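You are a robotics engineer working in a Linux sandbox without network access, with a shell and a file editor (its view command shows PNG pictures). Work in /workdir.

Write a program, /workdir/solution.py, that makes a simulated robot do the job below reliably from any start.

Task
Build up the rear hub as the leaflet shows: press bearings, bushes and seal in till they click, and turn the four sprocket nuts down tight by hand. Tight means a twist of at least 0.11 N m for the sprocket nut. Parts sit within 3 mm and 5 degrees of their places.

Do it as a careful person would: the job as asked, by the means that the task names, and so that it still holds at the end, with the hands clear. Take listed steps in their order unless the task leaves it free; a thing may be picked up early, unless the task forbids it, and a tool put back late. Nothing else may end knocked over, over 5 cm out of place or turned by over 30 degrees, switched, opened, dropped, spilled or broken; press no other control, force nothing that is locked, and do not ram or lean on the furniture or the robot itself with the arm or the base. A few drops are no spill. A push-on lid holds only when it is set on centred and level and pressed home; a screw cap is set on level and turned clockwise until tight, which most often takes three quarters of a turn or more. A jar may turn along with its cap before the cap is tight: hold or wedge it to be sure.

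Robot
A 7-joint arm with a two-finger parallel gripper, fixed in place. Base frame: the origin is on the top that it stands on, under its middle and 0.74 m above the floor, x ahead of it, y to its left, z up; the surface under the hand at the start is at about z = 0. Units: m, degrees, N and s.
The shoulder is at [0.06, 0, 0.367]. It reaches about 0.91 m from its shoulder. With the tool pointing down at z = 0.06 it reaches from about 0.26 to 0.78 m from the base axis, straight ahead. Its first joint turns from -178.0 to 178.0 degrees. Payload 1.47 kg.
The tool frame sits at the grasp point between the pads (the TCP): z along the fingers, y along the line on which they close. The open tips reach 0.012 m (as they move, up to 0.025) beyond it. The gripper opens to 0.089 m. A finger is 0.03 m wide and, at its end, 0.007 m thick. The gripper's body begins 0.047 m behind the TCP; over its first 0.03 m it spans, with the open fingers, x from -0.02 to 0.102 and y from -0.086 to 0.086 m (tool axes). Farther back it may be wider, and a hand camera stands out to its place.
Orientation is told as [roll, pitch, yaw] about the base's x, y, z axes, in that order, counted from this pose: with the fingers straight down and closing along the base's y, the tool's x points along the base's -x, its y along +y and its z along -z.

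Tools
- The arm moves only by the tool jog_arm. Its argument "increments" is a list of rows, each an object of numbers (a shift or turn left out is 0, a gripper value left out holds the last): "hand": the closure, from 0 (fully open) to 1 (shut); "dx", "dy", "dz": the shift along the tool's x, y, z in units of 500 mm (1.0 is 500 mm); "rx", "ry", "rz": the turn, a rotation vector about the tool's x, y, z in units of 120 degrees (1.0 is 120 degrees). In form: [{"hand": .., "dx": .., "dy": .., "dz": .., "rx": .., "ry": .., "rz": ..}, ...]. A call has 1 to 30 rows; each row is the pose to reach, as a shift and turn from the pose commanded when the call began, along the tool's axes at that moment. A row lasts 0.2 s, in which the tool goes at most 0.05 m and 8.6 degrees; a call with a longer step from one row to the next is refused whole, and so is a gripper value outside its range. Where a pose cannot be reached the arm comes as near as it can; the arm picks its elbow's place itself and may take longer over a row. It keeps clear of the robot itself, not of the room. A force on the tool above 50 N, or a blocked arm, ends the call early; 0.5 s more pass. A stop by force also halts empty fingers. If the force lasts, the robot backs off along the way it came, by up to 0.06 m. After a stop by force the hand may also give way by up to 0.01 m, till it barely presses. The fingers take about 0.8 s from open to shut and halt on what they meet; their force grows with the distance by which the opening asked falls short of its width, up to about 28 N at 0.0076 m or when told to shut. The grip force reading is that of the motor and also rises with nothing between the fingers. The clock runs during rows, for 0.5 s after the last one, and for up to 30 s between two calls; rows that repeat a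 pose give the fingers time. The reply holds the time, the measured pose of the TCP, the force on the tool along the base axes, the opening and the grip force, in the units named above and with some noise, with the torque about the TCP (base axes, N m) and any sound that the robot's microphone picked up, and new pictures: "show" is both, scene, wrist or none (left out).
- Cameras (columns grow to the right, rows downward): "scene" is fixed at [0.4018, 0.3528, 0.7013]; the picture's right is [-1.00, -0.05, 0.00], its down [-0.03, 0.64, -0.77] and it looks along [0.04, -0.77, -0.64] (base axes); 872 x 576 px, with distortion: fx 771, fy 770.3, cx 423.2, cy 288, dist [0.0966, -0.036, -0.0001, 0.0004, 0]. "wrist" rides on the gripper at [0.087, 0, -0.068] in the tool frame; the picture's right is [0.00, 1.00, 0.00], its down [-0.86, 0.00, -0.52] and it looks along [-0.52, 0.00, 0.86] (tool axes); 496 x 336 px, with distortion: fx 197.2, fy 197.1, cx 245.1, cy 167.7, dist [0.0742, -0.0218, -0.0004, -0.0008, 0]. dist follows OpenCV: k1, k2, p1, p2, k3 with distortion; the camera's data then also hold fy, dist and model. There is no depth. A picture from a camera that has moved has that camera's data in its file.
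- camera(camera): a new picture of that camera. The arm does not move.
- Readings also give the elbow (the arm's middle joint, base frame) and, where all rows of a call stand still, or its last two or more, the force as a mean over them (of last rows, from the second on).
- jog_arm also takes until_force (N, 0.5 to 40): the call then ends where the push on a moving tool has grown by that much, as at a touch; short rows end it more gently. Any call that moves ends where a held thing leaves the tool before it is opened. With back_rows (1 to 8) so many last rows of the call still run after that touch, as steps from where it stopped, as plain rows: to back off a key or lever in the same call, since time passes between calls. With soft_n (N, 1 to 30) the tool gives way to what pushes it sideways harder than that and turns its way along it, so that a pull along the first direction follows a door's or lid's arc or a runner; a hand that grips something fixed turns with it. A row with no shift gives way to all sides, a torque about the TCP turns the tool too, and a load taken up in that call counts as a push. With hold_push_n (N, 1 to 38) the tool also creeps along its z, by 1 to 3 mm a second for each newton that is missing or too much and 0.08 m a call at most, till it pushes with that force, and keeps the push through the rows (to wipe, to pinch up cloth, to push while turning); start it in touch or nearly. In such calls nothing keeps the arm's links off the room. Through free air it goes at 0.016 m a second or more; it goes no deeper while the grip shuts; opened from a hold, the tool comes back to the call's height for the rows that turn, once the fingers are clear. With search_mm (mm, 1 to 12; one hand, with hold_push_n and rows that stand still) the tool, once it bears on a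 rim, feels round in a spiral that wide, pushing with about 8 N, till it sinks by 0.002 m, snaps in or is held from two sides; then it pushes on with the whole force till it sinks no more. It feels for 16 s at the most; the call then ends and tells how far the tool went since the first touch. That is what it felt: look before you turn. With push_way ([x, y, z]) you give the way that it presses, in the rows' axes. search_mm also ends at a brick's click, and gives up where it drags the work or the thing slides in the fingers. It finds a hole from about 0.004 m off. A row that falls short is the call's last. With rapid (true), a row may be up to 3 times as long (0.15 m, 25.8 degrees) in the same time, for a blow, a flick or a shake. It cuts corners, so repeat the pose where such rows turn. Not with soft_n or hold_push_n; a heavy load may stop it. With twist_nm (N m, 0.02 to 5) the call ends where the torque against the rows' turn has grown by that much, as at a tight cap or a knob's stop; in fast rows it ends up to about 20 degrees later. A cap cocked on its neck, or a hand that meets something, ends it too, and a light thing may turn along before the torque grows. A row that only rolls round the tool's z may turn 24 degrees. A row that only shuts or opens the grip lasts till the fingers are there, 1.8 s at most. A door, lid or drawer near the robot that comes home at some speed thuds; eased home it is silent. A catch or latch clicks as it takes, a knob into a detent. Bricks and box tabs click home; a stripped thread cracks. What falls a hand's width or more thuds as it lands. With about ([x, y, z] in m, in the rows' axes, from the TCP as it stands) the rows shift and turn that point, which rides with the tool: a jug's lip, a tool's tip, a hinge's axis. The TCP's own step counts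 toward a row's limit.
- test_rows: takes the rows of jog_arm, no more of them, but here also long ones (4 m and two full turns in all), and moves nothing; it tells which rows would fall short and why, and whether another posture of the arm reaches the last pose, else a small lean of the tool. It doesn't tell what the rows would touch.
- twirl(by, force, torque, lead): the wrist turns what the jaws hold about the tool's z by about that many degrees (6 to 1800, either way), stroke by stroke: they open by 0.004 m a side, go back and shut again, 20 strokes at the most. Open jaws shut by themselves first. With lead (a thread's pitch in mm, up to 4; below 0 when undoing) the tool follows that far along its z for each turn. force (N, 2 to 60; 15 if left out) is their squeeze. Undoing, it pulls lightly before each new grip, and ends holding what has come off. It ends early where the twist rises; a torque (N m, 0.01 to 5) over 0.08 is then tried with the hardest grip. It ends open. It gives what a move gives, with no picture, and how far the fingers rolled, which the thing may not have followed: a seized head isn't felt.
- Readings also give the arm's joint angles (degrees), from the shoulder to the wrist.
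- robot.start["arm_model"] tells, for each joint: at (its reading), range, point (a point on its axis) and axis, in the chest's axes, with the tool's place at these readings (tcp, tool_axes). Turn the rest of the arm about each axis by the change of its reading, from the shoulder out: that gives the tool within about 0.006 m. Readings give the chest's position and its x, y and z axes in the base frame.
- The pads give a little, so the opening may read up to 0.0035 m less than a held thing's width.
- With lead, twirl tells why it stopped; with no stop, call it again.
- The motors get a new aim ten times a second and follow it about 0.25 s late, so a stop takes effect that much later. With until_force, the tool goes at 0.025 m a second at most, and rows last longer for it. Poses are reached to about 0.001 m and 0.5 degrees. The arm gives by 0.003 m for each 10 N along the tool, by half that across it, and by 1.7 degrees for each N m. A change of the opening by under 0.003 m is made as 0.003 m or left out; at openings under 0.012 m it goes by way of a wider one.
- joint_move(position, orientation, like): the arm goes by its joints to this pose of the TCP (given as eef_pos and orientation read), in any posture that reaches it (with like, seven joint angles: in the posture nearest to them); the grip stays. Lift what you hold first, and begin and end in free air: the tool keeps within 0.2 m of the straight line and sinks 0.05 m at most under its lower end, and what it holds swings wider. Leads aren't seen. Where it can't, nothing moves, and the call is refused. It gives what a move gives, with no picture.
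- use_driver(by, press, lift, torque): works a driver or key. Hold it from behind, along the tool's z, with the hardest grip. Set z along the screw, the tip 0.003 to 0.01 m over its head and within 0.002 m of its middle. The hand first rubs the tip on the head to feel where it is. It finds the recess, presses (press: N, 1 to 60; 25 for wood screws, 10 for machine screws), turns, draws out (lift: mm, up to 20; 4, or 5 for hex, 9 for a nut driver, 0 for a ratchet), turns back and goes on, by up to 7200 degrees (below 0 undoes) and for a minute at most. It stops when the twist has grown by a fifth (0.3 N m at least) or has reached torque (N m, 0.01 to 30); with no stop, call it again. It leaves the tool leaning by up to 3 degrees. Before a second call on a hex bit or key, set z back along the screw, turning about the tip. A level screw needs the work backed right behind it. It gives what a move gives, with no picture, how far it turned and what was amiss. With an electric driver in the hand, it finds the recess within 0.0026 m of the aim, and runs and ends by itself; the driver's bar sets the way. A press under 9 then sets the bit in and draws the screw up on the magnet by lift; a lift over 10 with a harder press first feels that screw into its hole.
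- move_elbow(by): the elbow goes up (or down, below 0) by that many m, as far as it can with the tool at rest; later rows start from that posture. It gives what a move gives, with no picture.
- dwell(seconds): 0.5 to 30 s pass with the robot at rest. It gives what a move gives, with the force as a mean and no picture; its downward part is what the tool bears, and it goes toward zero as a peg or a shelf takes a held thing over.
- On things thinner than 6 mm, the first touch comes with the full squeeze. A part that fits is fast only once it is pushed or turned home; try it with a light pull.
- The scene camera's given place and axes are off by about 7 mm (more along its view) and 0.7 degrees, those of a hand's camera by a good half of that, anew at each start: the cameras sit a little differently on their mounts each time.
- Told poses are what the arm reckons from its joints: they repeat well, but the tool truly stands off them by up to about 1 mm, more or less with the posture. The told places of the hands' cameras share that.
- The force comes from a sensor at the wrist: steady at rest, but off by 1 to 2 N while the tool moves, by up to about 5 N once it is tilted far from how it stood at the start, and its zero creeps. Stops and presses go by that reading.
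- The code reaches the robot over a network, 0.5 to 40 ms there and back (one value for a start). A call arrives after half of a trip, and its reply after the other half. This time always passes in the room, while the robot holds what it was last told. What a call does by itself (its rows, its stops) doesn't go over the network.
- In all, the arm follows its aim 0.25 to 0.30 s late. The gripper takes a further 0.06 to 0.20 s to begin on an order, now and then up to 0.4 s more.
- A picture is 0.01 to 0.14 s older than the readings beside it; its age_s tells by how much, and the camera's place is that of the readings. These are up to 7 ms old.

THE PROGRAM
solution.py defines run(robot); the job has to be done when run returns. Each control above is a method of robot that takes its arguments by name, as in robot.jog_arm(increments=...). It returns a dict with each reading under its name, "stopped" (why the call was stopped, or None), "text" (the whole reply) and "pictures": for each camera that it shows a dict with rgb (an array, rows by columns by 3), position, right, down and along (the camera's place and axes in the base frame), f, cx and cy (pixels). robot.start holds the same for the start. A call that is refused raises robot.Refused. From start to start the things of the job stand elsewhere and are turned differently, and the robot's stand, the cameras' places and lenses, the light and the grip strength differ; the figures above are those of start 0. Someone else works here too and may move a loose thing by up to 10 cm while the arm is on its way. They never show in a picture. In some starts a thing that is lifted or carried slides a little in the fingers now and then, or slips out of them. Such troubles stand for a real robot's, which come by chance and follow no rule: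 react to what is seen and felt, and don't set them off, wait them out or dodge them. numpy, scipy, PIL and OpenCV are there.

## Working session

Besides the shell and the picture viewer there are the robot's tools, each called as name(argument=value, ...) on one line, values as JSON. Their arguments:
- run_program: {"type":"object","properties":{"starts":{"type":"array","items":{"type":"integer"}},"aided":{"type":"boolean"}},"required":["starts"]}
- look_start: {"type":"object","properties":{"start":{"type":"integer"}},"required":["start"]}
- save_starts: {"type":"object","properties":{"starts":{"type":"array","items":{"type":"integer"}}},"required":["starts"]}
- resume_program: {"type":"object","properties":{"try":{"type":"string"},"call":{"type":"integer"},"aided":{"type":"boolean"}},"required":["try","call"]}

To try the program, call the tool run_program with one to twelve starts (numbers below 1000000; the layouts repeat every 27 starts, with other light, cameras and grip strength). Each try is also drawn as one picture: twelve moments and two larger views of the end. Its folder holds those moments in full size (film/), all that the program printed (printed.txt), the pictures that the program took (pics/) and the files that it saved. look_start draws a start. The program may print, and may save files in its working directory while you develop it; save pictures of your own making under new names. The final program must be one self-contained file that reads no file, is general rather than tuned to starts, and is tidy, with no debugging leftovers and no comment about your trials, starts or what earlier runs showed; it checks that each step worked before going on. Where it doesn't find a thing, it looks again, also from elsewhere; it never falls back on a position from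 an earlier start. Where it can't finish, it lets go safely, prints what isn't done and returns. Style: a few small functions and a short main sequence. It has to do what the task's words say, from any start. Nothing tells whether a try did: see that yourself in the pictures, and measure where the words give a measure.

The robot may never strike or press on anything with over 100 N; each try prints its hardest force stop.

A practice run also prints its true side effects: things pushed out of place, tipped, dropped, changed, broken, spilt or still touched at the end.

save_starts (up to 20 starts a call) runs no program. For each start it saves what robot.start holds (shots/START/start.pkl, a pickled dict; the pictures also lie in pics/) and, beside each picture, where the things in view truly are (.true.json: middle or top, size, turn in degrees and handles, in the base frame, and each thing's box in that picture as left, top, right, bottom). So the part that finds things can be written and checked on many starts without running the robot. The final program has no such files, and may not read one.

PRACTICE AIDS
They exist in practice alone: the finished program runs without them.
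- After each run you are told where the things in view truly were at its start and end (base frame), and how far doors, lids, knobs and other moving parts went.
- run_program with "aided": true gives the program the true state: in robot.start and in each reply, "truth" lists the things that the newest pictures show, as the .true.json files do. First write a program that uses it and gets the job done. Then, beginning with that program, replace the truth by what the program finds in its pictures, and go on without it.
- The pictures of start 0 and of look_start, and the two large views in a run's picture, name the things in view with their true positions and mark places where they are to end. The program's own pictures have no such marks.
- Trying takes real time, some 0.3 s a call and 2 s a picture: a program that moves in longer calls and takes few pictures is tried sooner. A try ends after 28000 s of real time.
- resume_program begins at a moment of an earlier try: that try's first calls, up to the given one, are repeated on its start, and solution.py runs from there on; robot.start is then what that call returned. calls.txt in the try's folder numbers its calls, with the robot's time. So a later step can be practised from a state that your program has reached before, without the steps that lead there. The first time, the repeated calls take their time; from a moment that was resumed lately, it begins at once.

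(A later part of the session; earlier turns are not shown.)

```bash
cd /workdir; cat > tab.py <<'E'
import json,sys,numpy as np,pickle
for s in range(40):
    T=json.load(open(f'shots/{s}/pics/000_scene.true.json'))['things']
    st=pickle.load(open(f'shots/{s}/start.pkl','rb'))
    print('==',s,len(T),'eef',st['eef_pos'],st['orientation'],'cam',st['pictures']['scene']['position'], st['pictures']['scene']['rgb'].shape, st['pictures']['scene']['f'])
    for t in T:
        c=t['centre']
        if t['tilt']!=0 or t['name'] in('rear hub','sprocket carrier','gold chain sprocket') or t['foot_top_z'][0]<0.01:
            print('   %-22s'%t['name'],c,'r=%.2f'%np.hypot(c[0],c[1]),t['size'],t['yaw'],t['tilt'],t['foot_top_z'])
E
python3 tab.py | head -260
```

```text
== 0 16 eef [0.2827, -0.2784, 0.3614] [0.0, 0.0, 0.1] cam [0.4018 0.3528 0.7013] (576, 872, 3) 771.0
   rear hub               [0.275, -0.494, 0.056] r=0.57 [0.156, 0.156, 0.075] -112.0 0 [0.018, 0.093]
   sprocket carrier       [0.132, -0.341, 0.043] r=0.37 [0.128, 0.128, 0.049] 137.0 0 [0.018, 0.067]
   short axle collar      [0.577, -0.412, 0.012] r=0.71 [0.028, 0.028, 0.024] 92.0 0 [0.0, 0.024]
   gold chain sprocket    [0.468, -0.618, 0.035] r=0.78 [0.151, 0.151, 0.006] 137.0 0 [0.032, 0.038]
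   rubber drive bush      [0.364, -0.157, 0.012] r=0.40 [0.025, 0.024, 0.02] 127.0 90 [0.0, 0.024]
   brown dust seal        [0.14, -0.169, 0.015] r=0.22 [0.047, 0.046, 0.008] 94.0 33 [-0.006, 0.037]
== 1 16 eef [0.0769, -0.441, 0.318] [-0.1, 0.0, 0.0] cam [ 0.6616 -0.9947  0.828 ] (576, 872, 3) 619.9
   rear hub               [0.39, -0.307, 0.056] r=0.50 [0.156, 0.156, 0.075] -45.0 0 [0.018, 0.093]
   dark spacer tube       [0.351, -0.581, 0.025] r=0.68 [0.022, 0.022, 0.05] 83.0 0 [0.0, 0.05]
   sprocket carrier       [0.564, -0.444, 0.043] r=0.72 [0.128, 0.128, 0.049] -45.0 0 [0.018, 0.067]
   short axle collar      [0.219, -0.459, 0.014] r=0.51 [0.028, 0.028, 0.024] 136.0 90 [-0.006, 0.033]
   gold chain sprocket    [0.237, -0.156, 0.035] r=0.28 [0.151, 0.151, 0.006] -45.0 0 [0.032, 0.038]
   rubber drive bush      [0.508, -0.702, 0.01] r=0.87 [0.025, 0.024, 0.02] -169.0 0 [0.0, 0.02]
   brown dust seal        [0.591, -0.567, 0.018] r=0.82 [0.047, 0.046, 0.008] 120.0 44 [-0.004, 0.04]
== 2 16 eef [0.3392, -0.4019, 0.3739] [0.0, 0.0, 0.0] cam [ 0.9435 -0.7114  0.7397] (576, 872, 3) 622.5
   rear hub               [0.311, -0.47, 0.056] r=0.56 [0.156, 0.156, 0.075] 135.0 0 [0.018, 0.093]
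   sprocket carrier       [0.138, -0.332, 0.043] r=0.36 [0.128, 0.128, 0.049] 135.0 0 [0.018, 0.067]
   gold chain sprocket    [0.463, -0.622, 0.035] r=0.78 [0.151, 0.151, 0.006] 135.0 0 [0.032, 0.038]
   rubber drive bush      [0.33, -0.17, 0.014] r=0.37 [0.025, 0.024, 0.02] -141.0 32 [-0.002, 0.031]
   rubber drive bush      [0.173, -0.097, 0.012] r=0.20 [0.025, 0.024, 0.02] -59.0 90 [0.0, 0.024]
== 3 16 eef [0.4111, 0.1264, 0.3689] [0.0, 0.0, 0.0] cam [1.2062 0.2958 0.6999] (576, 872, 3) 693.5
   rear hub               [0.565, -0.098, 0.056] r=0.57 [0.156, 0.156, 0.075] 179.0 0 [0.018, 0.093]
   sprocket carrier       [0.344, -0.119, 0.043] r=0.36 [0.128, 0.128, 0.049] 179.0 0 [0.018, 0.067]
   short axle collar      [0.676, 0.138, 0.014] r=0.69 [0.028, 0.028, 0.024] 175.0 90 [-0.004, 0.031]
   gold chain sprocket    [0.78, -0.102, 0.035] r=0.79 [0.151, 0.151, 0.006] 179.0 0 [0.032, 0.038]
   rubber drive bush      [0.466, 0.132, 0.012] r=0.48 [0.025, 0.024, 0.02] -2.0 90 [-0.005, 0.029]
   sprocket nut           [0.76, 0.114, 0.009] r=0.77 [0.017, 0.02, 0.011] 1.0 90 [-0.004, 0.021]
== 4 16 eef [0.4229, -0.1882, 0.3229] [0.0, 0.0, 0.0] cam [-0.4031 -0.1836  0.7364] (576, 872, 3) 709.2
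   rear hub               [0.358, -0.279, 0.056] r=0.45 [0.156, 0.156, 0.075] -45.0 0 [0.018, 0.093]
   dark spacer tube       [0.286, -0.553, 0.011] r=0.62 [0.022, 0.022, 0.05] -46.0 90 [-0.003, 0.024]
   sprocket carrier       [0.531, -0.416, 0.043] r=0.67 [0.128, 0.128, 0.049] -45.0 0 [0.018, 0.067]
   short axle collar      [0.111, -0.368, 0.014] r=0.38 [0.028, 0.028, 0.024] 131.0 90 [-0.004, 0.031]
   gold chain sprocket    [0.206, -0.127, 0.035] r=0.24 [0.151, 0.151, 0.006] -45.0 0 [0.032, 0.038]
   rubber drive bush      [0.451, -0.658, 0.01] r=0.80 [0.025, 0.024, 0.02] 180.0 0 [0.0, 0.02]
== 5 16 eef [0.4215, 0.2386, 0.3175] [0.0, -0.1, -0.1] cam [-0.0592 -0.3187  0.7663] (576, 872, 3) 692.3
   rear hub               [0.546, 0.102, 0.056] r=0.56 [0.156, 0.156, 0.075] -2.0 0 [0.018, 0.093]
   sprocket carrier       [0.767, 0.121, 0.043] r=0.78 [0.128, 0.128, 0.049] -2.0 0 [0.018, 0.067]
   gold chain sprocket    [0.331, 0.108, 0.035] r=0.35 [0.151, 0.151, 0.006] -2.0 0 [0.032, 0.038]
   rubber drive bush      [0.884, -0.106, 0.012] r=0.89 [0.025, 0.024, 0.02] -90.0 90 [-0.005, 0.029]
   brown dust seal        [0.872, 0.04, 0.017] r=0.87 [0.047, 0.046, 0.008] -95.0 39 [-0.001, 0.036]
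== 6 16 eef [0.1618, -0.4912, 0.3004] [0.0, 0.0, 0.0] cam [ 0.4364 -1.0738  1.2014] (576, 872, 3) 771.0
   rear hub               [0.464, -0.243, 0.056] r=0.52 [0.156, 0.156, 0.075] -45.0 0 [0.018, 0.093]
   sprocket carrier       [0.637, -0.381, 0.043] r=0.74 [0.128, 0.128, 0.049] -45.0 0 [0.018, 0.067]
   short axle collar      [0.383, -0.509, 0.014] r=0.64 [0.028, 0.028, 0.024] 140.0 90 [-0.006, 0.033]
   gold chain sprocket    [0.312, -0.091, 0.035] r=0.33 [0.151, 0.151, 0.006] -45.0 0 [0.032, 0.038]
   rubber drive bush      [0.559, -0.622, 0.014] r=0.84 [0.025, 0.024, 0.02] 33.0 26 [-0.001, 0.028]
   brown dust seal        [0.653, -0.525, 0.015] r=0.84 [0.047, 0.046, 0.008] 165.0 31 [-0.004, 0.034]
   sprocket nut           [0.202, -0.294, 0.006] r=0.36 [0.017, 0.02, 0.011] 51.0 0 [0.0, 0.011]
   sprocket nut           [0.26, -0.354, 0.006] r=0.44 [0.017, 0.02, 0.011] -100.0 0 [0.0, 0.011]
== 7 16 eef [0.0752, -0.4771, 0.3528] [0.0, 0.0, 0.0] cam [-0.4765 -0.3324  0.6231] (576, 872, 3) 679.6
   rear hub               [0.412, -0.351, 0.056] r=0.54 [0.156, 0.156, 0.075] -53.0 0 [0.018, 0.093]
   sprocket carrier       [0.531, -0.487, 0.043] r=0.72 [0.128, 0.128, 0.049] -45.0 0 [0.018, 0.067]
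   gold chain sprocket    [0.206, -0.197, 0.035] r=0.29 [0.151, 0.151, 0.006] -45.0 0 [0.032, 0.038]
   sprocket nut           [0.1, -0.408, 0.006] r=0.42 [0.017, 0.02, 0.011] -82.0 0 [0.0, 0.011]
== 8 16 eef [0.3611, -0.3497, 0.3864] [0.0, 0.0, 0.1] cam [-0.2279 -0.1989  0.7924] (576, 872, 3) 670.6
   rear hub               [0.479, -0.222, 0.056] r=0.53 [0.156, 0.156, 0.075] -46.0 0 [0.018, 0.093]
   sprocket carrier       [0.651, -0.361, 0.043] r=0.74 [0.128, 0.128, 0.049] -46.0 0 [0.018, 0.067]
   gold chain sprocket    [0.329, -0.068, 0.035] r=0.34 [0.151, 0.151, 0.006] -46.0 0 [0.032, 0.038]
   rubber drive bush      [0.391, -0.506, 0.012] r=0.64 [0.025, 0.024, 0.02] -92.0 90 [-0.005, 0.029]
   rubber drive bush      [0.448, -0.549, 0.01] r=0.71 [0.025, 0.024, 0.02] -82.0 180 [0.0, 0.02]
   rubber drive bush      [0.591, -0.614, 0.01] r=0.85 [0.025, 0.024, 0.02] 68.0 0 [0.0, 0.02]
== 9 16 eef [0.4714, -0.1084, 0.3647] [0.0, 0.0, 0.0] cam [-0.6833 -0.1062  0.8202] (576, 872, 3) 771.0
   rear hub               [0.404, -0.281, 0.056] r=0.49 [0.156, 0.156, 0.075] 39.0 0 [0.018, 0.093]
   sprocket carrier       [0.566, -0.452, 0.043] r=0.72 [0.128, 0.128, 0.049] -45.0 0 [0.018, 0.067]
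   gold chain sprocket    [0.241, -0.162, 0.035] r=0.29 [0.151, 0.151, 0.006] -45.0 0 [0.032, 0.038]
   sprocket nut           [0.121, -0.356, 0.006] r=0.38 [0.017, 0.02, 0.011] 140.0 0 [0.0, 0.011]
== 10 16 eef [0.4563, -0.0776, 0.3321] [0.0, 0.0, 0.1] cam [-0.4464 -0.1826  1.1241] (576, 872, 3) 771.0
   rear hub               [0.407, -0.208, 0.056] r=0.46 [0.156, 0.156, 0.075] 63.0 0 [0.018, 0.093]
   sprocket carrier       [0.564, -0.383, 0.043] r=0.68 [0.128, 0.128, 0.049] -45.0 0 [0.018, 0.067]
   gold chain sprocket    [0.238, -0.094, 0.035] r=0.26 [0.151, 0.151, 0.006] -45.0 0 [0.032, 0.038]
   rubber drive bush      [0.36, -0.545, 0.012] r=0.65 [0.025, 0.024, 0.02] -44.0 90 [-0.004, 0.027]
   rubber drive bush      [0.534, -0.599, 0.01] r=0.80 [0.025, 0.024, 0.02] -145.0 0 [0.0, 0.02]
   sprocket nut           [0.202, -0.397, 0.006] r=0.45 [0.017, 0.02, 0.011] 178.0 180 [0.0, 0.011]
== 11 16 eef [0.4231, 0.3222, 0.3437] [0.0, 0.0, 0.0] cam [ 0.3283 -0.274   0.84  ] (576, 872, 3) 597.1
   rear hub               [0.303, 0.385, 0.056] r=0.49 [0.156, 0.156, 0.075] 49.0 0 [0.018, 0.093]
   sprocket carrier       [0.427, 0.568, 0.043] r=0.71 [0.128, 0.128, 0.049] 49.0 0 [0.018, 0.067]
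   short axle collar      [0.422, 0.153, 0.014] r=0.45 [0.028, 0.028, 0.024] -133.0 90 [-0.004, 0.031]
   gold chain sprocket    [0.162, 0.223, 0.035] r=0.28 [0.151, 0.151, 0.006] 49.0 0 [0.032, 0.038]
   rubber drive bush      [0.696, 0.522, 0.01] r=0.87 [0.025, 0.024, 0.02] 36.0 0 [0.0, 0.02]
   brown dust seal        [0.582, 0.578, 0.017] r=0.82 [0.047, 0.046, 0.008] 3.0 39 [-0.007, 0.041]
   sprocket nut           [0.31, 0.063, 0.009] r=0.32 [0.017, 0.02, 0.011] -133.0 90 [-0.004, 0.021]
   sprocket nut           [0.48, 0.218, 0.006] r=0.53 [0.017, 0.02, 0.011] -48.0 180 [0.0, 0.011]
== 12 16 eef [0.4597, -0.0546, 0.3166] [0.0, 0.0, 0.0] cam [ 0.1658 -0.602   0.8344] (576, 872, 3) 691.6
   rear hub               [0.522, 0.04, 0.056] r=0.52 [0.156, 0.156, 0.075] -96.0 0 [0.018, 0.093]
   sprocket carrier       [0.764, 0.034, 0.043] r=0.76 [0.128, 0.128, 0.049] 1.0 0 [0.018, 0.067]
   short axle collar      [0.554, -0.223, 0.014] r=0.60 [0.028, 0.028, 0.024] 5.0 90 [-0.004, 0.031]
   gold chain sprocket    [0.33, -0.001, 0.035] r=0.33 [0.151, 0.151, 0.006] 1.0 0 [0.032, 0.038]
   rubber drive bush      [0.605, -0.249, 0.01] r=0.65 [0.025, 0.024, 0.02] 147.0 180 [0.0, 0.02]
   rubber drive bush      [0.71, -0.217, 0.01] r=0.74 [0.025, 0.024, 0.02] -64.0 0 [0.0, 0.02]
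   rubber drive bush      [0.843, -0.238, 0.01] r=0.88 [0.025, 0.024, 0.02] -51.0 180 [0.0, 0.02]
   sprocket nut           [0.343, -0.221, 0.006] r=0.41 [0.017, 0.02, 0.011] -97.0 0 [0.0, 0.011]
   sprocket nut           [0.504, -0.213, 0.009] r=0.55 [0.017, 0.02, 0.011] -178.0 90 [-0.004, 0.021]
== 13 16 eef [0.276, -0.3969, 0.3427] [0.0, 0.0, 0.0] cam [-0.6208 -0.2241  1.0317] (576, 872, 3) 771.0
   rear hub               [0.388, -0.318, 0.056] r=0.50 [0.156, 0.156, 0.075] 51.0 0 [0.018, 0.093]
   sprocket carrier       [0.491, -0.452, 0.043] r=0.67 [0.128, 0.128, 0.049] -46.0 0 [0.018, 0.067]
   gold chain sprocket    [0.17, -0.157, 0.035] r=0.23 [0.151, 0.151, 0.006] -46.0 0 [0.032, 0.038]
   brown dust seal        [0.513, -0.586, 0.015] r=0.78 [0.047, 0.046, 0.008] -91.0 33 [-0.006, 0.036]
   sprocket nut           [-0.017, -0.276, 0.009] r=0.28 [0.017, 0.02, 0.011] 131.0 90 [-0.004, 0.021]
== 14 16 eef [0.4736, 0.1194, 0.3497] [0.0, 0.1, 0.0] cam [-0.0655 -0.5158  0.6148] (576, 872, 3) 677.6
   rear hub               [0.527, 0.051, 0.056] r=0.53 [0.156, 0.156, 0.075] 21.0 0 [0.018, 0.093]
   sprocket carrier       [0.77, 0.031, 0.043] r=0.77 [0.128, 0.128, 0.049] 0.0 0 [0.018, 0.067]
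   short axle collar      [0.59, -0.222, 0.014] r=0.63 [0.028, 0.028, 0.024] 0.0 90 [-0.004, 0.031]
   gold chain sprocket    [0.335, 0.006, 0.035] r=0.34 [0.151, 0.151, 0.006] 0.0 0 [0.032, 0.038]
   rubber drive bush      [0.676, -0.217, 0.01] r=0.71 [0.025, 0.024, 0.02] -126.0 0 [0.0, 0.02]
== 15 16 eef [0.1189, -0.3668, 0.3437] [-0.1, 0.0, -0.1] cam [-0.7701 -0.0884  0.5754] (576, 872, 3) 771.0
   rear hub               [0.444, -0.301, 0.056] r=0.54 [0.156, 0.156, 0.075] -51.0 0 [0.018, 0.093]
   dark spacer tube       [0.345, -0.563, 0.025] r=0.66 [0.022, 0.022, 0.05] -40.0 0 [0.0, 0.05]
   sprocket carrier       [0.574, -0.44, 0.043] r=0.72 [0.128, 0.128, 0.049] -45.0 0 [0.018, 0.067]
   short axle collar      [0.107, -0.32, 0.012] r=0.34 [0.028, 0.028, 0.024] -48.0 0 [0.0, 0.024]
   gold chain sprocket    [0.251, -0.148, 0.035] r=0.29 [0.151, 0.151, 0.006] -45.0 0 [0.032, 0.038]
   rubber drive bush      [0.513, -0.674, 0.01] r=0.85 [0.025, 0.024, 0.02] 150.0 0 [0.0, 0.02]
   brown dust seal        [0.589, -0.606, 0.004] r=0.85 [0.047, 0.046, 0.008] -107.0 0 [0.0, 0.008]
== 16 16 eef [0.3979, -0.1347, 0.3761] [0.0, -0.1, 0.1] cam [-0.2478 -0.4794  0.8412] (576, 872, 3) 770.9
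   rear hub               [0.515, -0.261, 0.056] r=0.58 [0.156, 0.156, 0.075] -138.0 0 [0.018, 0.093]
   sprocket carrier       [0.63, -0.378, 0.043] r=0.73 [0.128, 0.128, 0.049] -44.0 0 [0.018, 0.067]
   gold chain sprocket    [0.299, -0.095, 0.035] r=0.31 [0.151, 0.151, 0.006] -44.0 0 [0.032, 0.038]
   rubber drive bush      [0.54, -0.628, 0.012] r=0.83 [0.025, 0.024, 0.02] -163.0 90 [0.0, 0.024]
== 17 16 eef [0.4279, -0.2611, 0.2949] [0.0, 0.0, 0.0] cam [-0.3279 -0.2224  0.8154] (576, 872, 3) 617.7
   rear hub               [0.393, -0.314, 0.056] r=0.50 [0.156, 0.156, 0.075] -45.0 0 [0.018, 0.093]
   sprocket carrier       [0.566, -0.452, 0.043] r=0.72 [0.128, 0.128, 0.049] -45.0 0 [0.018, 0.067]
   gold chain sprocket    [0.241, -0.162, 0.035] r=0.29 [0.151, 0.151, 0.006] -45.0 0 [0.032, 0.038]
   rubber drive bush      [0.513, -0.67, 0.01] r=0.84 [0.025, 0.024, 0.02] 35.0 0 [0.0, 0.02]
   sprocket nut           [0.052, -0.28, 0.009] r=0.28 [0.017, 0.02, 0.011] -84.0 90 [0.0, 0.017]
   sprocket nut           [0.115, -0.381, 0.006] r=0.40 [0.017, 0.02, 0.011] -108.0 180 [0.0, 0.011]
== 18 16 eef [0.241, -0.2872, 0.3232] [0.0, 0.0, 0.0] cam [ 0.496  -1.0535  0.8117] (576, 872, 3) 678.9
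   rear hub               [0.432, -0.335, 0.056] r=0.55 [0.156, 0.156, 0.075] -43.0 0 [0.018, 0.093]
   sprocket carrier       [0.61, -0.467, 0.043] r=0.77 [0.128, 0.128, 0.049] -43.0 0 [0.018, 0.067]
   short axle collar      [0.143, -0.401, 0.014] r=0.43 [0.028, 0.028, 0.024] -42.0 90 [-0.003, 0.032]
   gold chain sprocket    [0.275, -0.189, 0.035] r=0.33 [0.151, 0.151, 0.006] -43.0 0 [0.032, 0.038]
   rubber drive bush      [0.3, -0.525, 0.01] r=0.60 [0.025, 0.024, 0.02] -112.0 0 [0.0, 0.02]
   brown dust seal        [0.596, -0.636, 0.019] r=0.87 [0.047, 0.046, 0.008] -170.0 46 [-0.007, 0.045]
== 19 16 eef [0.2165, -0.3541, 0.2869] [0.0, 0.0, 0.1] cam [ 0.6448 -0.9719  0.7446] (576, 872, 3) 637.6
   rear hub               [0.464, -0.243, 0.056] r=0.52 [0.156, 0.156, 0.075] -45.0 0 [0.018, 0.093]
   sprocket carrier       [0.637, -0.381, 0.043] r=0.74 [0.128, 0.128, 0.049] -45.0 0 [0.018, 0.067]
   short axle collar      [0.158, -0.273, 0.014] r=0.32 [0.028, 0.028, 0.024] -45.0 90 [-0.002, 0.03]
   gold chain sprocket    [0.312, -0.091, 0.035] r=0.33 [0.151, 0.151, 0.006] -45.0 0 [0.032, 0.038]
   rubber drive bush      [0.597, -0.59, 0.01] r=0.84 [0.025, 0.024, 0.02] -176.0 0 [0.0, 0.02]
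== 20 16 eef [0.2796, -0.3035, 0.3689] [0.0, 0.0, 0.0] cam [ 1.1697 -0.4749  0.6526] (576, 872, 3) 669.7
   rear hub               [0.483, 0.087, 0.056] r=0.49 [0.156, 0.156, 0.075] -86.0 0 [0.018, 0.093]
   sprocket carrier       [0.72, 0.081, 0.043] r=0.72 [0.128, 0.128, 0.049] 0.0 0 [0.018, 0.067]
   short axle collar      [0.668, -0.179, 0.014] r=0.69 [0.028, 0.028, 0.024] 2.0 90 [-0.004, 0.031]
   gold chain sprocket    [0.285, 0.056, 0.035] r=0.29 [0.151, 0.151, 0.006] 0.0 0 [0.032, 0.038]
   rubber drive bush      [0.759, -0.193, 0.01] r=0.78 [0.025, 0.024, 0.02] 178.0 180 [0.0, 0.02]
   sprocket nut           [0.365, -0.163, 0.009] r=0.40 [0.017, 0.02, 0.011] -176.0 90 [0.0, 0.017]
== 21 16 eef [0.462, -0.0283, 0.3171] [-0.1, 0.1, 0.0] cam [1.1874 0.2498 0.7425] (576, 872, 3) 671.4
   rear hub               [0.525, -0.147, 0.056] r=0.55 [0.156, 0.156, 0.075] -95.0 0 [0.018, 0.093]
   sprocket carrier       [0.332, -0.127, 0.043] r=0.36 [0.128, 0.128, 0.049] 179.0 0 [0.018, 0.067]
   gold chain sprocket    [0.768, -0.113, 0.035] r=0.78 [0.151, 0.151, 0.006] 179.0 0 [0.032, 0.038]
   sprocket nut           [0.693, 0.105, 0.009] r=0.70 [0.017, 0.02, 0.011] -2.0 90 [-0.004, 0.021]
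== 22 16 eef [0.4533, -0.0932, 0.3711] [0.0, 0.0, 0.0] cam [-0.1508 -0.2387  0.8551] (576, 872, 3) 630.6
   rear hub               [0.429, -0.233, 0.056] r=0.49 [0.156, 0.156, 0.075] -57.0 0 [0.018, 0.093]
   sprocket carrier       [0.612, -0.393, 0.043] r=0.73 [0.128, 0.128, 0.049] -44.0 0 [0.018, 0.067]
   gold chain sprocket    [0.283, -0.107, 0.035] r=0.30 [0.151, 0.151, 0.006] -44.0 0 [0.032, 0.038]
   rubber drive bush      [0.375, -0.51, 0.01] r=0.63 [0.025, 0.024, 0.02] 38.0 0 [0.0, 0.02]
   rubber drive bush      [0.374, -0.568, 0.012] r=0.68 [0.025, 0.024, 0.02] -88.0 90 [0.0, 0.024]
   brown dust seal        [0.624, -0.559, 0.004] r=0.84 [0.047, 0.046, 0.008] 176.0 0 [0.0, 0.008]
== 23 16 eef [0.4625, -0.0258, 0.3191] [0.0, 0.0, 0.0] cam [ 0.0758 -0.5066  0.8068] (576, 872, 3) 612.0
   rear hub               [0.476, 0.104, 0.056] r=0.49 [0.156, 0.156, 0.075] -30.0 0 [0.018, 0.093]
   sprocket carrier       [0.703, 0.087, 0.043] r=0.71 [0.128, 0.128, 0.049] 0.0 0 [0.018, 0.067]
   short axle collar      [0.628, -0.183, 0.014] r=0.65 [0.028, 0.028, 0.024] 179.0 90 [-0.004, 0.031]
   gold chain sprocket    [0.268, 0.06, 0.035] r=0.27 [0.151, 0.151, 0.006] 0.0 0 [0.032, 0.038]
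   rubber drive bush      [0.848, -0.09, 0.01] r=0.85 [0.025, 0.024, 0.02] 145.0 0 [0.0, 0.02]
   brown dust seal        [0.864, -0.029, 0.004] r=0.86 [0.047, 0.046, 0.008] 124.0 0 [0.0, 0.008]
   sprocket nut           [0.308, -0.178, 0.006] r=0.36 [0.017, 0.02, 0.011] 34.0 180 [0.0, 0.011]
== 24 16 eef [0.2315, -0.398, 0.2954] [0.0, 0.0, 0.0] cam [-0.4071 -0.391   0.6345] (576, 872, 3) 638.7
   rear hub               [0.432, -0.303, 0.056] r=0.53 [0.156, 0.156, 0.075] 48.0 0 [0.018, 0.093]
   sprocket carrier       [0.551, -0.451, 0.043] r=0.71 [0.128, 0.128, 0.049] -45.0 0 [0.018, 0.067]
   gold chain sprocket    [0.227, -0.159, 0.035] r=0.28 [0.151, 0.151, 0.006] -45.0 0 [0.032, 0.038]
   rubber drive bush      [0.38, -0.646, 0.012] r=0.75 [0.025, 0.024, 0.02] -48.0 90 [-0.005, 0.029]
   brown dust seal        [0.546, -0.64, 0.004] r=0.84 [0.047, 0.046, 0.008] 97.0 0 [0.0, 0.008]
   sprocket nut           [0.065, -0.335, 0.006] r=0.34 [0.017, 0.02, 0.011] 106.0 180 [0.0, 0.011]
   sprocket nut           [0.094, -0.371, 0.006] r=0.38 [0.017, 0.02, 0.011] 155.0 180 [0.0, 0.011]
== 25 16 eef [0.3547, 0.3762, 0.3216] [0.0, 0.0, 0.0] cam [ 0.2483 -0.3512  0.7141] (576, 872, 3) 668.0
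   rear hub               [0.292, 0.4, 0.056] r=0.50 [0.156, 0.156, 0.075] 47.0 0 [0.018, 0.093]
   sprocket carrier       [0.425, 0.577, 0.043] r=0.72 [0.128, 0.128, 0.049] 47.0 0 [0.018, 0.067]
   short axle collar      [0.437, 0.227, 0.012] r=0.49 [0.028, 0.028, 0.024] 3.0 0 [0.0, 0.024]
   gold chain sprocket    [0.144, 0.244, 0.035] r=0.28 [0.151, 0.151, 0.006] 47.0 0 [0.032, 0.038]
   rubber drive bush      [0.593, 0.393, 0.01] r=0.71 [0.025, 0.024, 0.02] 52.0 0 [0.0, 0.02]
   rubber drive bush      [0.67, 0.538, 0.01] r=0.86 [0.025, 0.024, 0.02] -135.0 0 [0.0, 0.02]
== 26 16 eef [0.2871, -0.2443, 0.346] [-0.1, 0.1, 0.1] cam [ 0.0973 -0.6644  0.7282] (576, 872, 3) 687.0
   rear hub               [0.593, 0.036, 0.056] r=0.59 [0.156, 0.156, 0.075] -176.0 0 [0.018, 0.093]
   sprocket carrier       [0.762, 0.035, 0.043] r=0.76 [0.128, 0.128, 0.049] 0.0 0 [0.018, 0.067]
   gold chain sprocket    [0.327, 0.011, 0.035] r=0.33 [0.151, 0.151, 0.006] 0.0 0 [0.032, 0.038]
   sprocket nut           [0.339, -0.227, 0.006] r=0.41 [0.017, 0.02, 0.011] 146.0 180 [0.0, 0.011]
   sprocket nut           [0.398, -0.209, 0.006] r=0.45 [0.017, 0.02, 0.011] -119.0 0 [0.0, 0.011]
   sprocket nut           [0.446, -0.213, 0.006] r=0.49 [0.017, 0.02, 0.011] -147.0 0 [0.0, 0.011]
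== 27 16 eef [0.0036, -0.4539, 0.3085] [0.0, 0.0, 0.0] cam [ 1.4074 -0.372   0.852 ] (576, 872, 3) 771.0
   rear hub               [0.275, -0.494, 0.056] r=0.57 [0.156, 0.156, 0.075] -112.0 0 [0.018, 0.093]
   sprocket carrier       [0.132, -0.341, 0.043] r=0.37 [0.128, 0.128, 0.049] 137.0 0 [0.018, 0.067]
   short axle collar      [0.577, -0.412, 0.012] r=0.71 [0.028, 0.028, 0.024] 92.0 0 [0.0, 0.024]
   gold chain sprocket    [0.468, -0.618, 0.035] r=0.78 [0.151, 0.151, 0.006] 137.0 0 [0.032, 0.038]
   rubber drive bush      [0.364, -0.157, 0.012] r=0.40 [0.025, 0.024, 0.02] 127.0 90 [0.0, 0.024]
   brown dust seal        [0.14, -0.169, 0.015] r=0.22 [0.047, 0.046, 0.008] 94.0 33 [-0.006, 0.037]
== 28 16 eef [0.0237, -0.3946, 0.3087] [0.0, 0.0, 0.1] cam [ 0.6414 -1.0991  0.7307] (576, 872, 3) 638.3
   rear hub               [0.39, -0.307, 0.056] r=0.50 [0.156, 0.156, 0.075] -45.0 0 [0.018, 0.093]
   dark spacer tube       [0.351, -0.581, 0.025] r=0.68 [0.022, 0.022, 0.05] 83.0 0 [0.0, 0.05]
   sprocket carrier       [0.564, -0.444, 0.043] r=0.72 [0.128, 0.128, 0.049] -45.0 0 [0.018, 0.067]
   short axle collar      [0.219, -0.459, 0.014] r=0.51 [0.028, 0.028, 0.024] 136.0 90 [-0.006, 0.033]
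   gold chain sprocket    [0.237, -0.156, 0.035] r=0.28 [0.151, 0.151, 0.006] -45.0 0 [0.032, 0.038]
   rubber drive bush      [0.508, -0.702, 0.01] r=0.87 [0.025, 0.024, 0.02] -169.0 0 [0.0, 0.02]
   brown dust seal        [0.591, -0.567, 0.018] r=0.82 [0.047, 0.046, 0.008] 120.0 44 [-0.004, 0.04]
== 29 16 eef [0.2364, -0.359, 0.3489] [0.2, -0.1, 0.1] cam [ 1.1143 -0.3648  0.6661] (576, 872, 3) 707.1
   rear hub               [0.311, -0.47, 0.056] r=0.56 [0.156, 0.156, 0.075] 135.0 0 [0.018, 0.093]
   sprocket carrier       [0.138, -0.332, 0.043] r=0.36 [0.128, 0.128, 0.049] 135.0 0 [0.018, 0.067]
   gold chain sprocket    [0.463, -0.622, 0.035] r=0.78 [0.151, 0.151, 0.006] 135.0 0 [0.032, 0.038]
   rubber drive bush      [0.33, -0.17, 0.014] r=0.37 [0.025, 0.024, 0.02] -141.0 32 [-0.002, 0.031]
   rubber drive bush      [0.173, -0.097, 0.012] r=0.20 [0.025, 0.024, 0.02] -59.0 90 [0.0, 0.024]
== 30 16 eef [0.4084, 0.2176, 0.3749] [0.0, 0.0, 0.0] cam [1.114  0.2992 0.8021] (576, 872, 3) 670.8
   rear hub               [0.565, -0.098, 0.056] r=0.57 [0.156, 0.156, 0.075] 179.0 0 [0.018, 0.093]
   sprocket carrier       [0.344, -0.119, 0.043] r=0.36 [0.128, 0.128, 0.049] 179.0 0 [0.018, 0.067]
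   short axle collar      [0.676, 0.138, 0.014] r=0.69 [0.028, 0.028, 0.024] 175.0 90 [-0.004, 0.031]
   gold chain sprocket    [0.78, -0.102, 0.035] r=0.79 [0.151, 0.151, 0.006] 179.0 0 [0.032, 0.038]
   rubber drive bush      [0.466, 0.132, 0.012] r=0.48 [0.025, 0.024, 0.02] -2.0 90 [-0.005, 0.029]
   sprocket nut           [0.76, 0.114, 0.009] r=0.77 [0.017, 0.02, 0.011] 1.0 90 [-0.004, 0.021]
== 31 16 eef [0.448, -0.1163, 0.3017] [0.0, 0.0, 0.1] cam [ 0.4163 -1.0602  0.7989] (576, 872, 3) 619.7
   rear hub               [0.358, -0.279, 0.056] r=0.45 [0.156, 0.156, 0.075] -45.0 0 [0.018, 0.093]
   dark spacer tube       [0.286, -0.553, 0.011] r=0.62 [0.022, 0.022, 0.05] -46.0 90 [-0.003, 0.024]
   sprocket carrier       [0.531, -0.416, 0.043] r=0.67 [0.128, 0.128, 0.049] -45.0 0 [0.018, 0.067]
   short axle collar      [0.111, -0.368, 0.014] r=0.38 [0.028, 0.028, 0.024] 131.0 90 [-0.004, 0.031]
   gold chain sprocket    [0.206, -0.127, 0.035] r=0.24 [0.151, 0.151, 0.006] -45.0 0 [0.032, 0.038]
   rubber drive bush      [0.451, -0.658, 0.01] r=0.80 [0.025, 0.024, 0.02] 180.0 0 [0.0, 0.02]
== 32 16 eef [0.3862, -0.2552, 0.3736] [0.0, 0.0, -0.1] cam [ 1.1042 -0.1373  0.9149] (576, 872, 3) 618.6
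   rear hub               [0.546, 0.102, 0.056] r=0.56 [0.156, 0.156, 0.075] -2.0 0 [0.018, 0.093]
   sprocket carrier       [0.767, 0.121, 0.043] r=0.78 [0.128, 0.128, 0.049] -2.0 0 [0.018, 0.067]
   gold chain sprocket    [0.331, 0.108, 0.035] r=0.35 [0.151, 0.151, 0.006] -2.0 0 [0.032, 0.038]
   rubber drive bush      [0.884, -0.105, 0.012] r=0.89 [0.025, 0.024, 0.02] -90.0 90 [-0.005, 0.029]
   brown dust seal        [0.872, 0.041, 0.017] r=0.87 [0.047, 0.046, 0.008] -95.0 39 [-0.001, 0.036]
== 33 16 eef [0.4482, -0.1189, 0.3894] [0.0, -0.2, -0.1] cam [-0.1152 -0.2256  0.9124] (576, 872, 3) 556.8
   rear hub               [0.464, -0.243, 0.056] r=0.52 [0.156, 0.156, 0.075] -45.0 0 [0.018, 0.093]
   sprocket carrier       [0.637, -0.381, 0.043] r=0.74 [0.128, 0.128, 0.049] -45.0 0 [0.018, 0.067]
   short axle collar      [0.383, -0.509, 0.014] r=0.64 [0.028, 0.028, 0.024] 140.0 90 [-0.006, 0.033]
   gold chain sprocket    [0.312, -0.091, 0.035] r=0.33 [0.151, 0.151, 0.006] -45.0 0 [0.032, 0.038]
   rubber drive bush      [0.559, -0.622, 0.014] r=0.84 [0.025, 0.024, 0.02] 33.0 26 [-0.001, 0.028]
   brown dust seal        [0.653, -0.525, 0.015] r=0.84 [0.047, 0.046, 0.008] 165.0 31 [-0.004, 0.034]
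   sprocket nut           [0.202, -0.294, 0.006] r=0.36 [0.017, 0.02, 0.011] 51.0 0 [0.0, 0.011]
   sprocket nut           [0.26, -0.354, 0.006] r=0.44 [0.017, 0.02, 0.011] -100.0 0 [0.0, 0.011]
== 34 16 eef [0.3218, -0.3468, 0.2923] [-0.1, 0.1, 0.4] cam [-0.3002  0.0315  0.6297] (576, 872, 3) 699.0
   rear hub               [0.412, -0.351, 0.056] r=0.54 [0.156, 0.156, 0.075] -53.0 0 [0.018, 0.093]
   sprocket carrier       [0.531, -0.487, 0.043] r=0.72 [0.128, 0.128, 0.049] -45.0 0 [0.018, 0.067]
   gold chain sprocket    [0.206, -0.197, 0.035] r=0.29 [0.151, 0.151, 0.006] -45.0 0 [0.032, 0.038]
   sprocket nut           [0.1, -0.408, 0.006] r=0.42 [0.017, 0.02, 0.011] -82.0 0 [0.0, 0.011]
== 35 16 eef [0.4623, 0.0215, 0.3584] [0.0, 0.0, -0.1] cam [ 0.7153 -1.3395  0.8721] (576, 872, 3) 771.0
   rear hub               [0.479, -0.222, 0.056] r=0.53 [0.156, 0.156, 0.075] -46.0 0 [0.018, 0.093]
   sprocket carrier       [0.651, -0.361, 0.043] r=0.74 [0.128, 0.128, 0.049] -46.0 0 [0.018, 0.067]
   gold chain sprocket    [0.329, -0.068, 0.035] r=0.34 [0.151, 0.151, 0.006] -46.0 0 [0.032, 0.038]
   rubber drive bush      [0.391, -0.506, 0.012] r=0.64 [0.025, 0.024, 0.02] -92.0 90 [-0.005, 0.029]
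   rubber drive bush      [0.448, -0.549, 0.01] r=0.71 [0.025, 0.024, 0.02] -82.0 180 [0.0, 0.02]
   rubber drive bush      [0.591, -0.614, 0.01] r=0.85 [0.025, 0.024, 0.02] 68.0 0 [0.0, 0.02]
== 36 16 eef [0.4239, -0.1861, 0.3483] [0.0, 0.0, 0.0] cam [-0.4094 -0.2815  0.6465] (576, 872, 3) 685.3
   rear hub               [0.404, -0.281, 0.056] r=0.49 [0.156, 0.156, 0.075] 39.0 0 [0.018, 0.093]
   sprocket carrier       [0.566, -0.452, 0.043] r=0.72 [0.128, 0.128, 0.049] -45.0 0 [0.018, 0.067]
   gold chain sprocket    [0.241, -0.162, 0.035] r=0.29 [0.151, 0.151, 0.006] -45.0 0 [0.032, 0.038]
   sprocket nut           [0.121, -0.356, 0.006] r=0.38 [0.017, 0.02, 0.011] 140.0 0 [0.0, 0.011]
== 37 16 eef [0.4517, -0.1021, 0.3515] [0.1, -0.2, 0.0] cam [ 0.3571 -1.1157  0.6342] (576, 872, 3) 654.2
   rear hub               [0.407, -0.208, 0.056] r=0.46 [0.156, 0.156, 0.075] 63.0 0 [0.018, 0.093]
   sprocket carrier       [0.564, -0.383, 0.043] r=0.68 [0.128, 0.128, 0.049] -45.0 0 [0.018, 0.067]
   gold chain sprocket    [0.238, -0.094, 0.035] r=0.26 [0.151, 0.151, 0.006] -45.0 0 [0.032, 0.038]
   rubber drive bush      [0.36, -0.545, 0.012] r=0.65 [0.025, 0.024, 0.02] -44.0 90 [-0.004, 0.027]
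   rubber drive bush      [0.534, -0.599, 0.01] r=0.80 [0.025, 0.024, 0.02] -145.0 0 [0.0, 0.02]
```

```bash
cd /workdir; mkdir -p v; python3 -c "
from PIL import Image
for k in range(5):
    im=Image.new('RGB',(872*2,576*3))
    for i in range(6):
        s=k*6+i
        a=Image.open(f'shots/{s}/pics/000_scene.png'); im.paste(a,((i%2)*872,(i//2)*576))
    im.save(f'v/m{k}.png')
"
```

```text
(no output)
```

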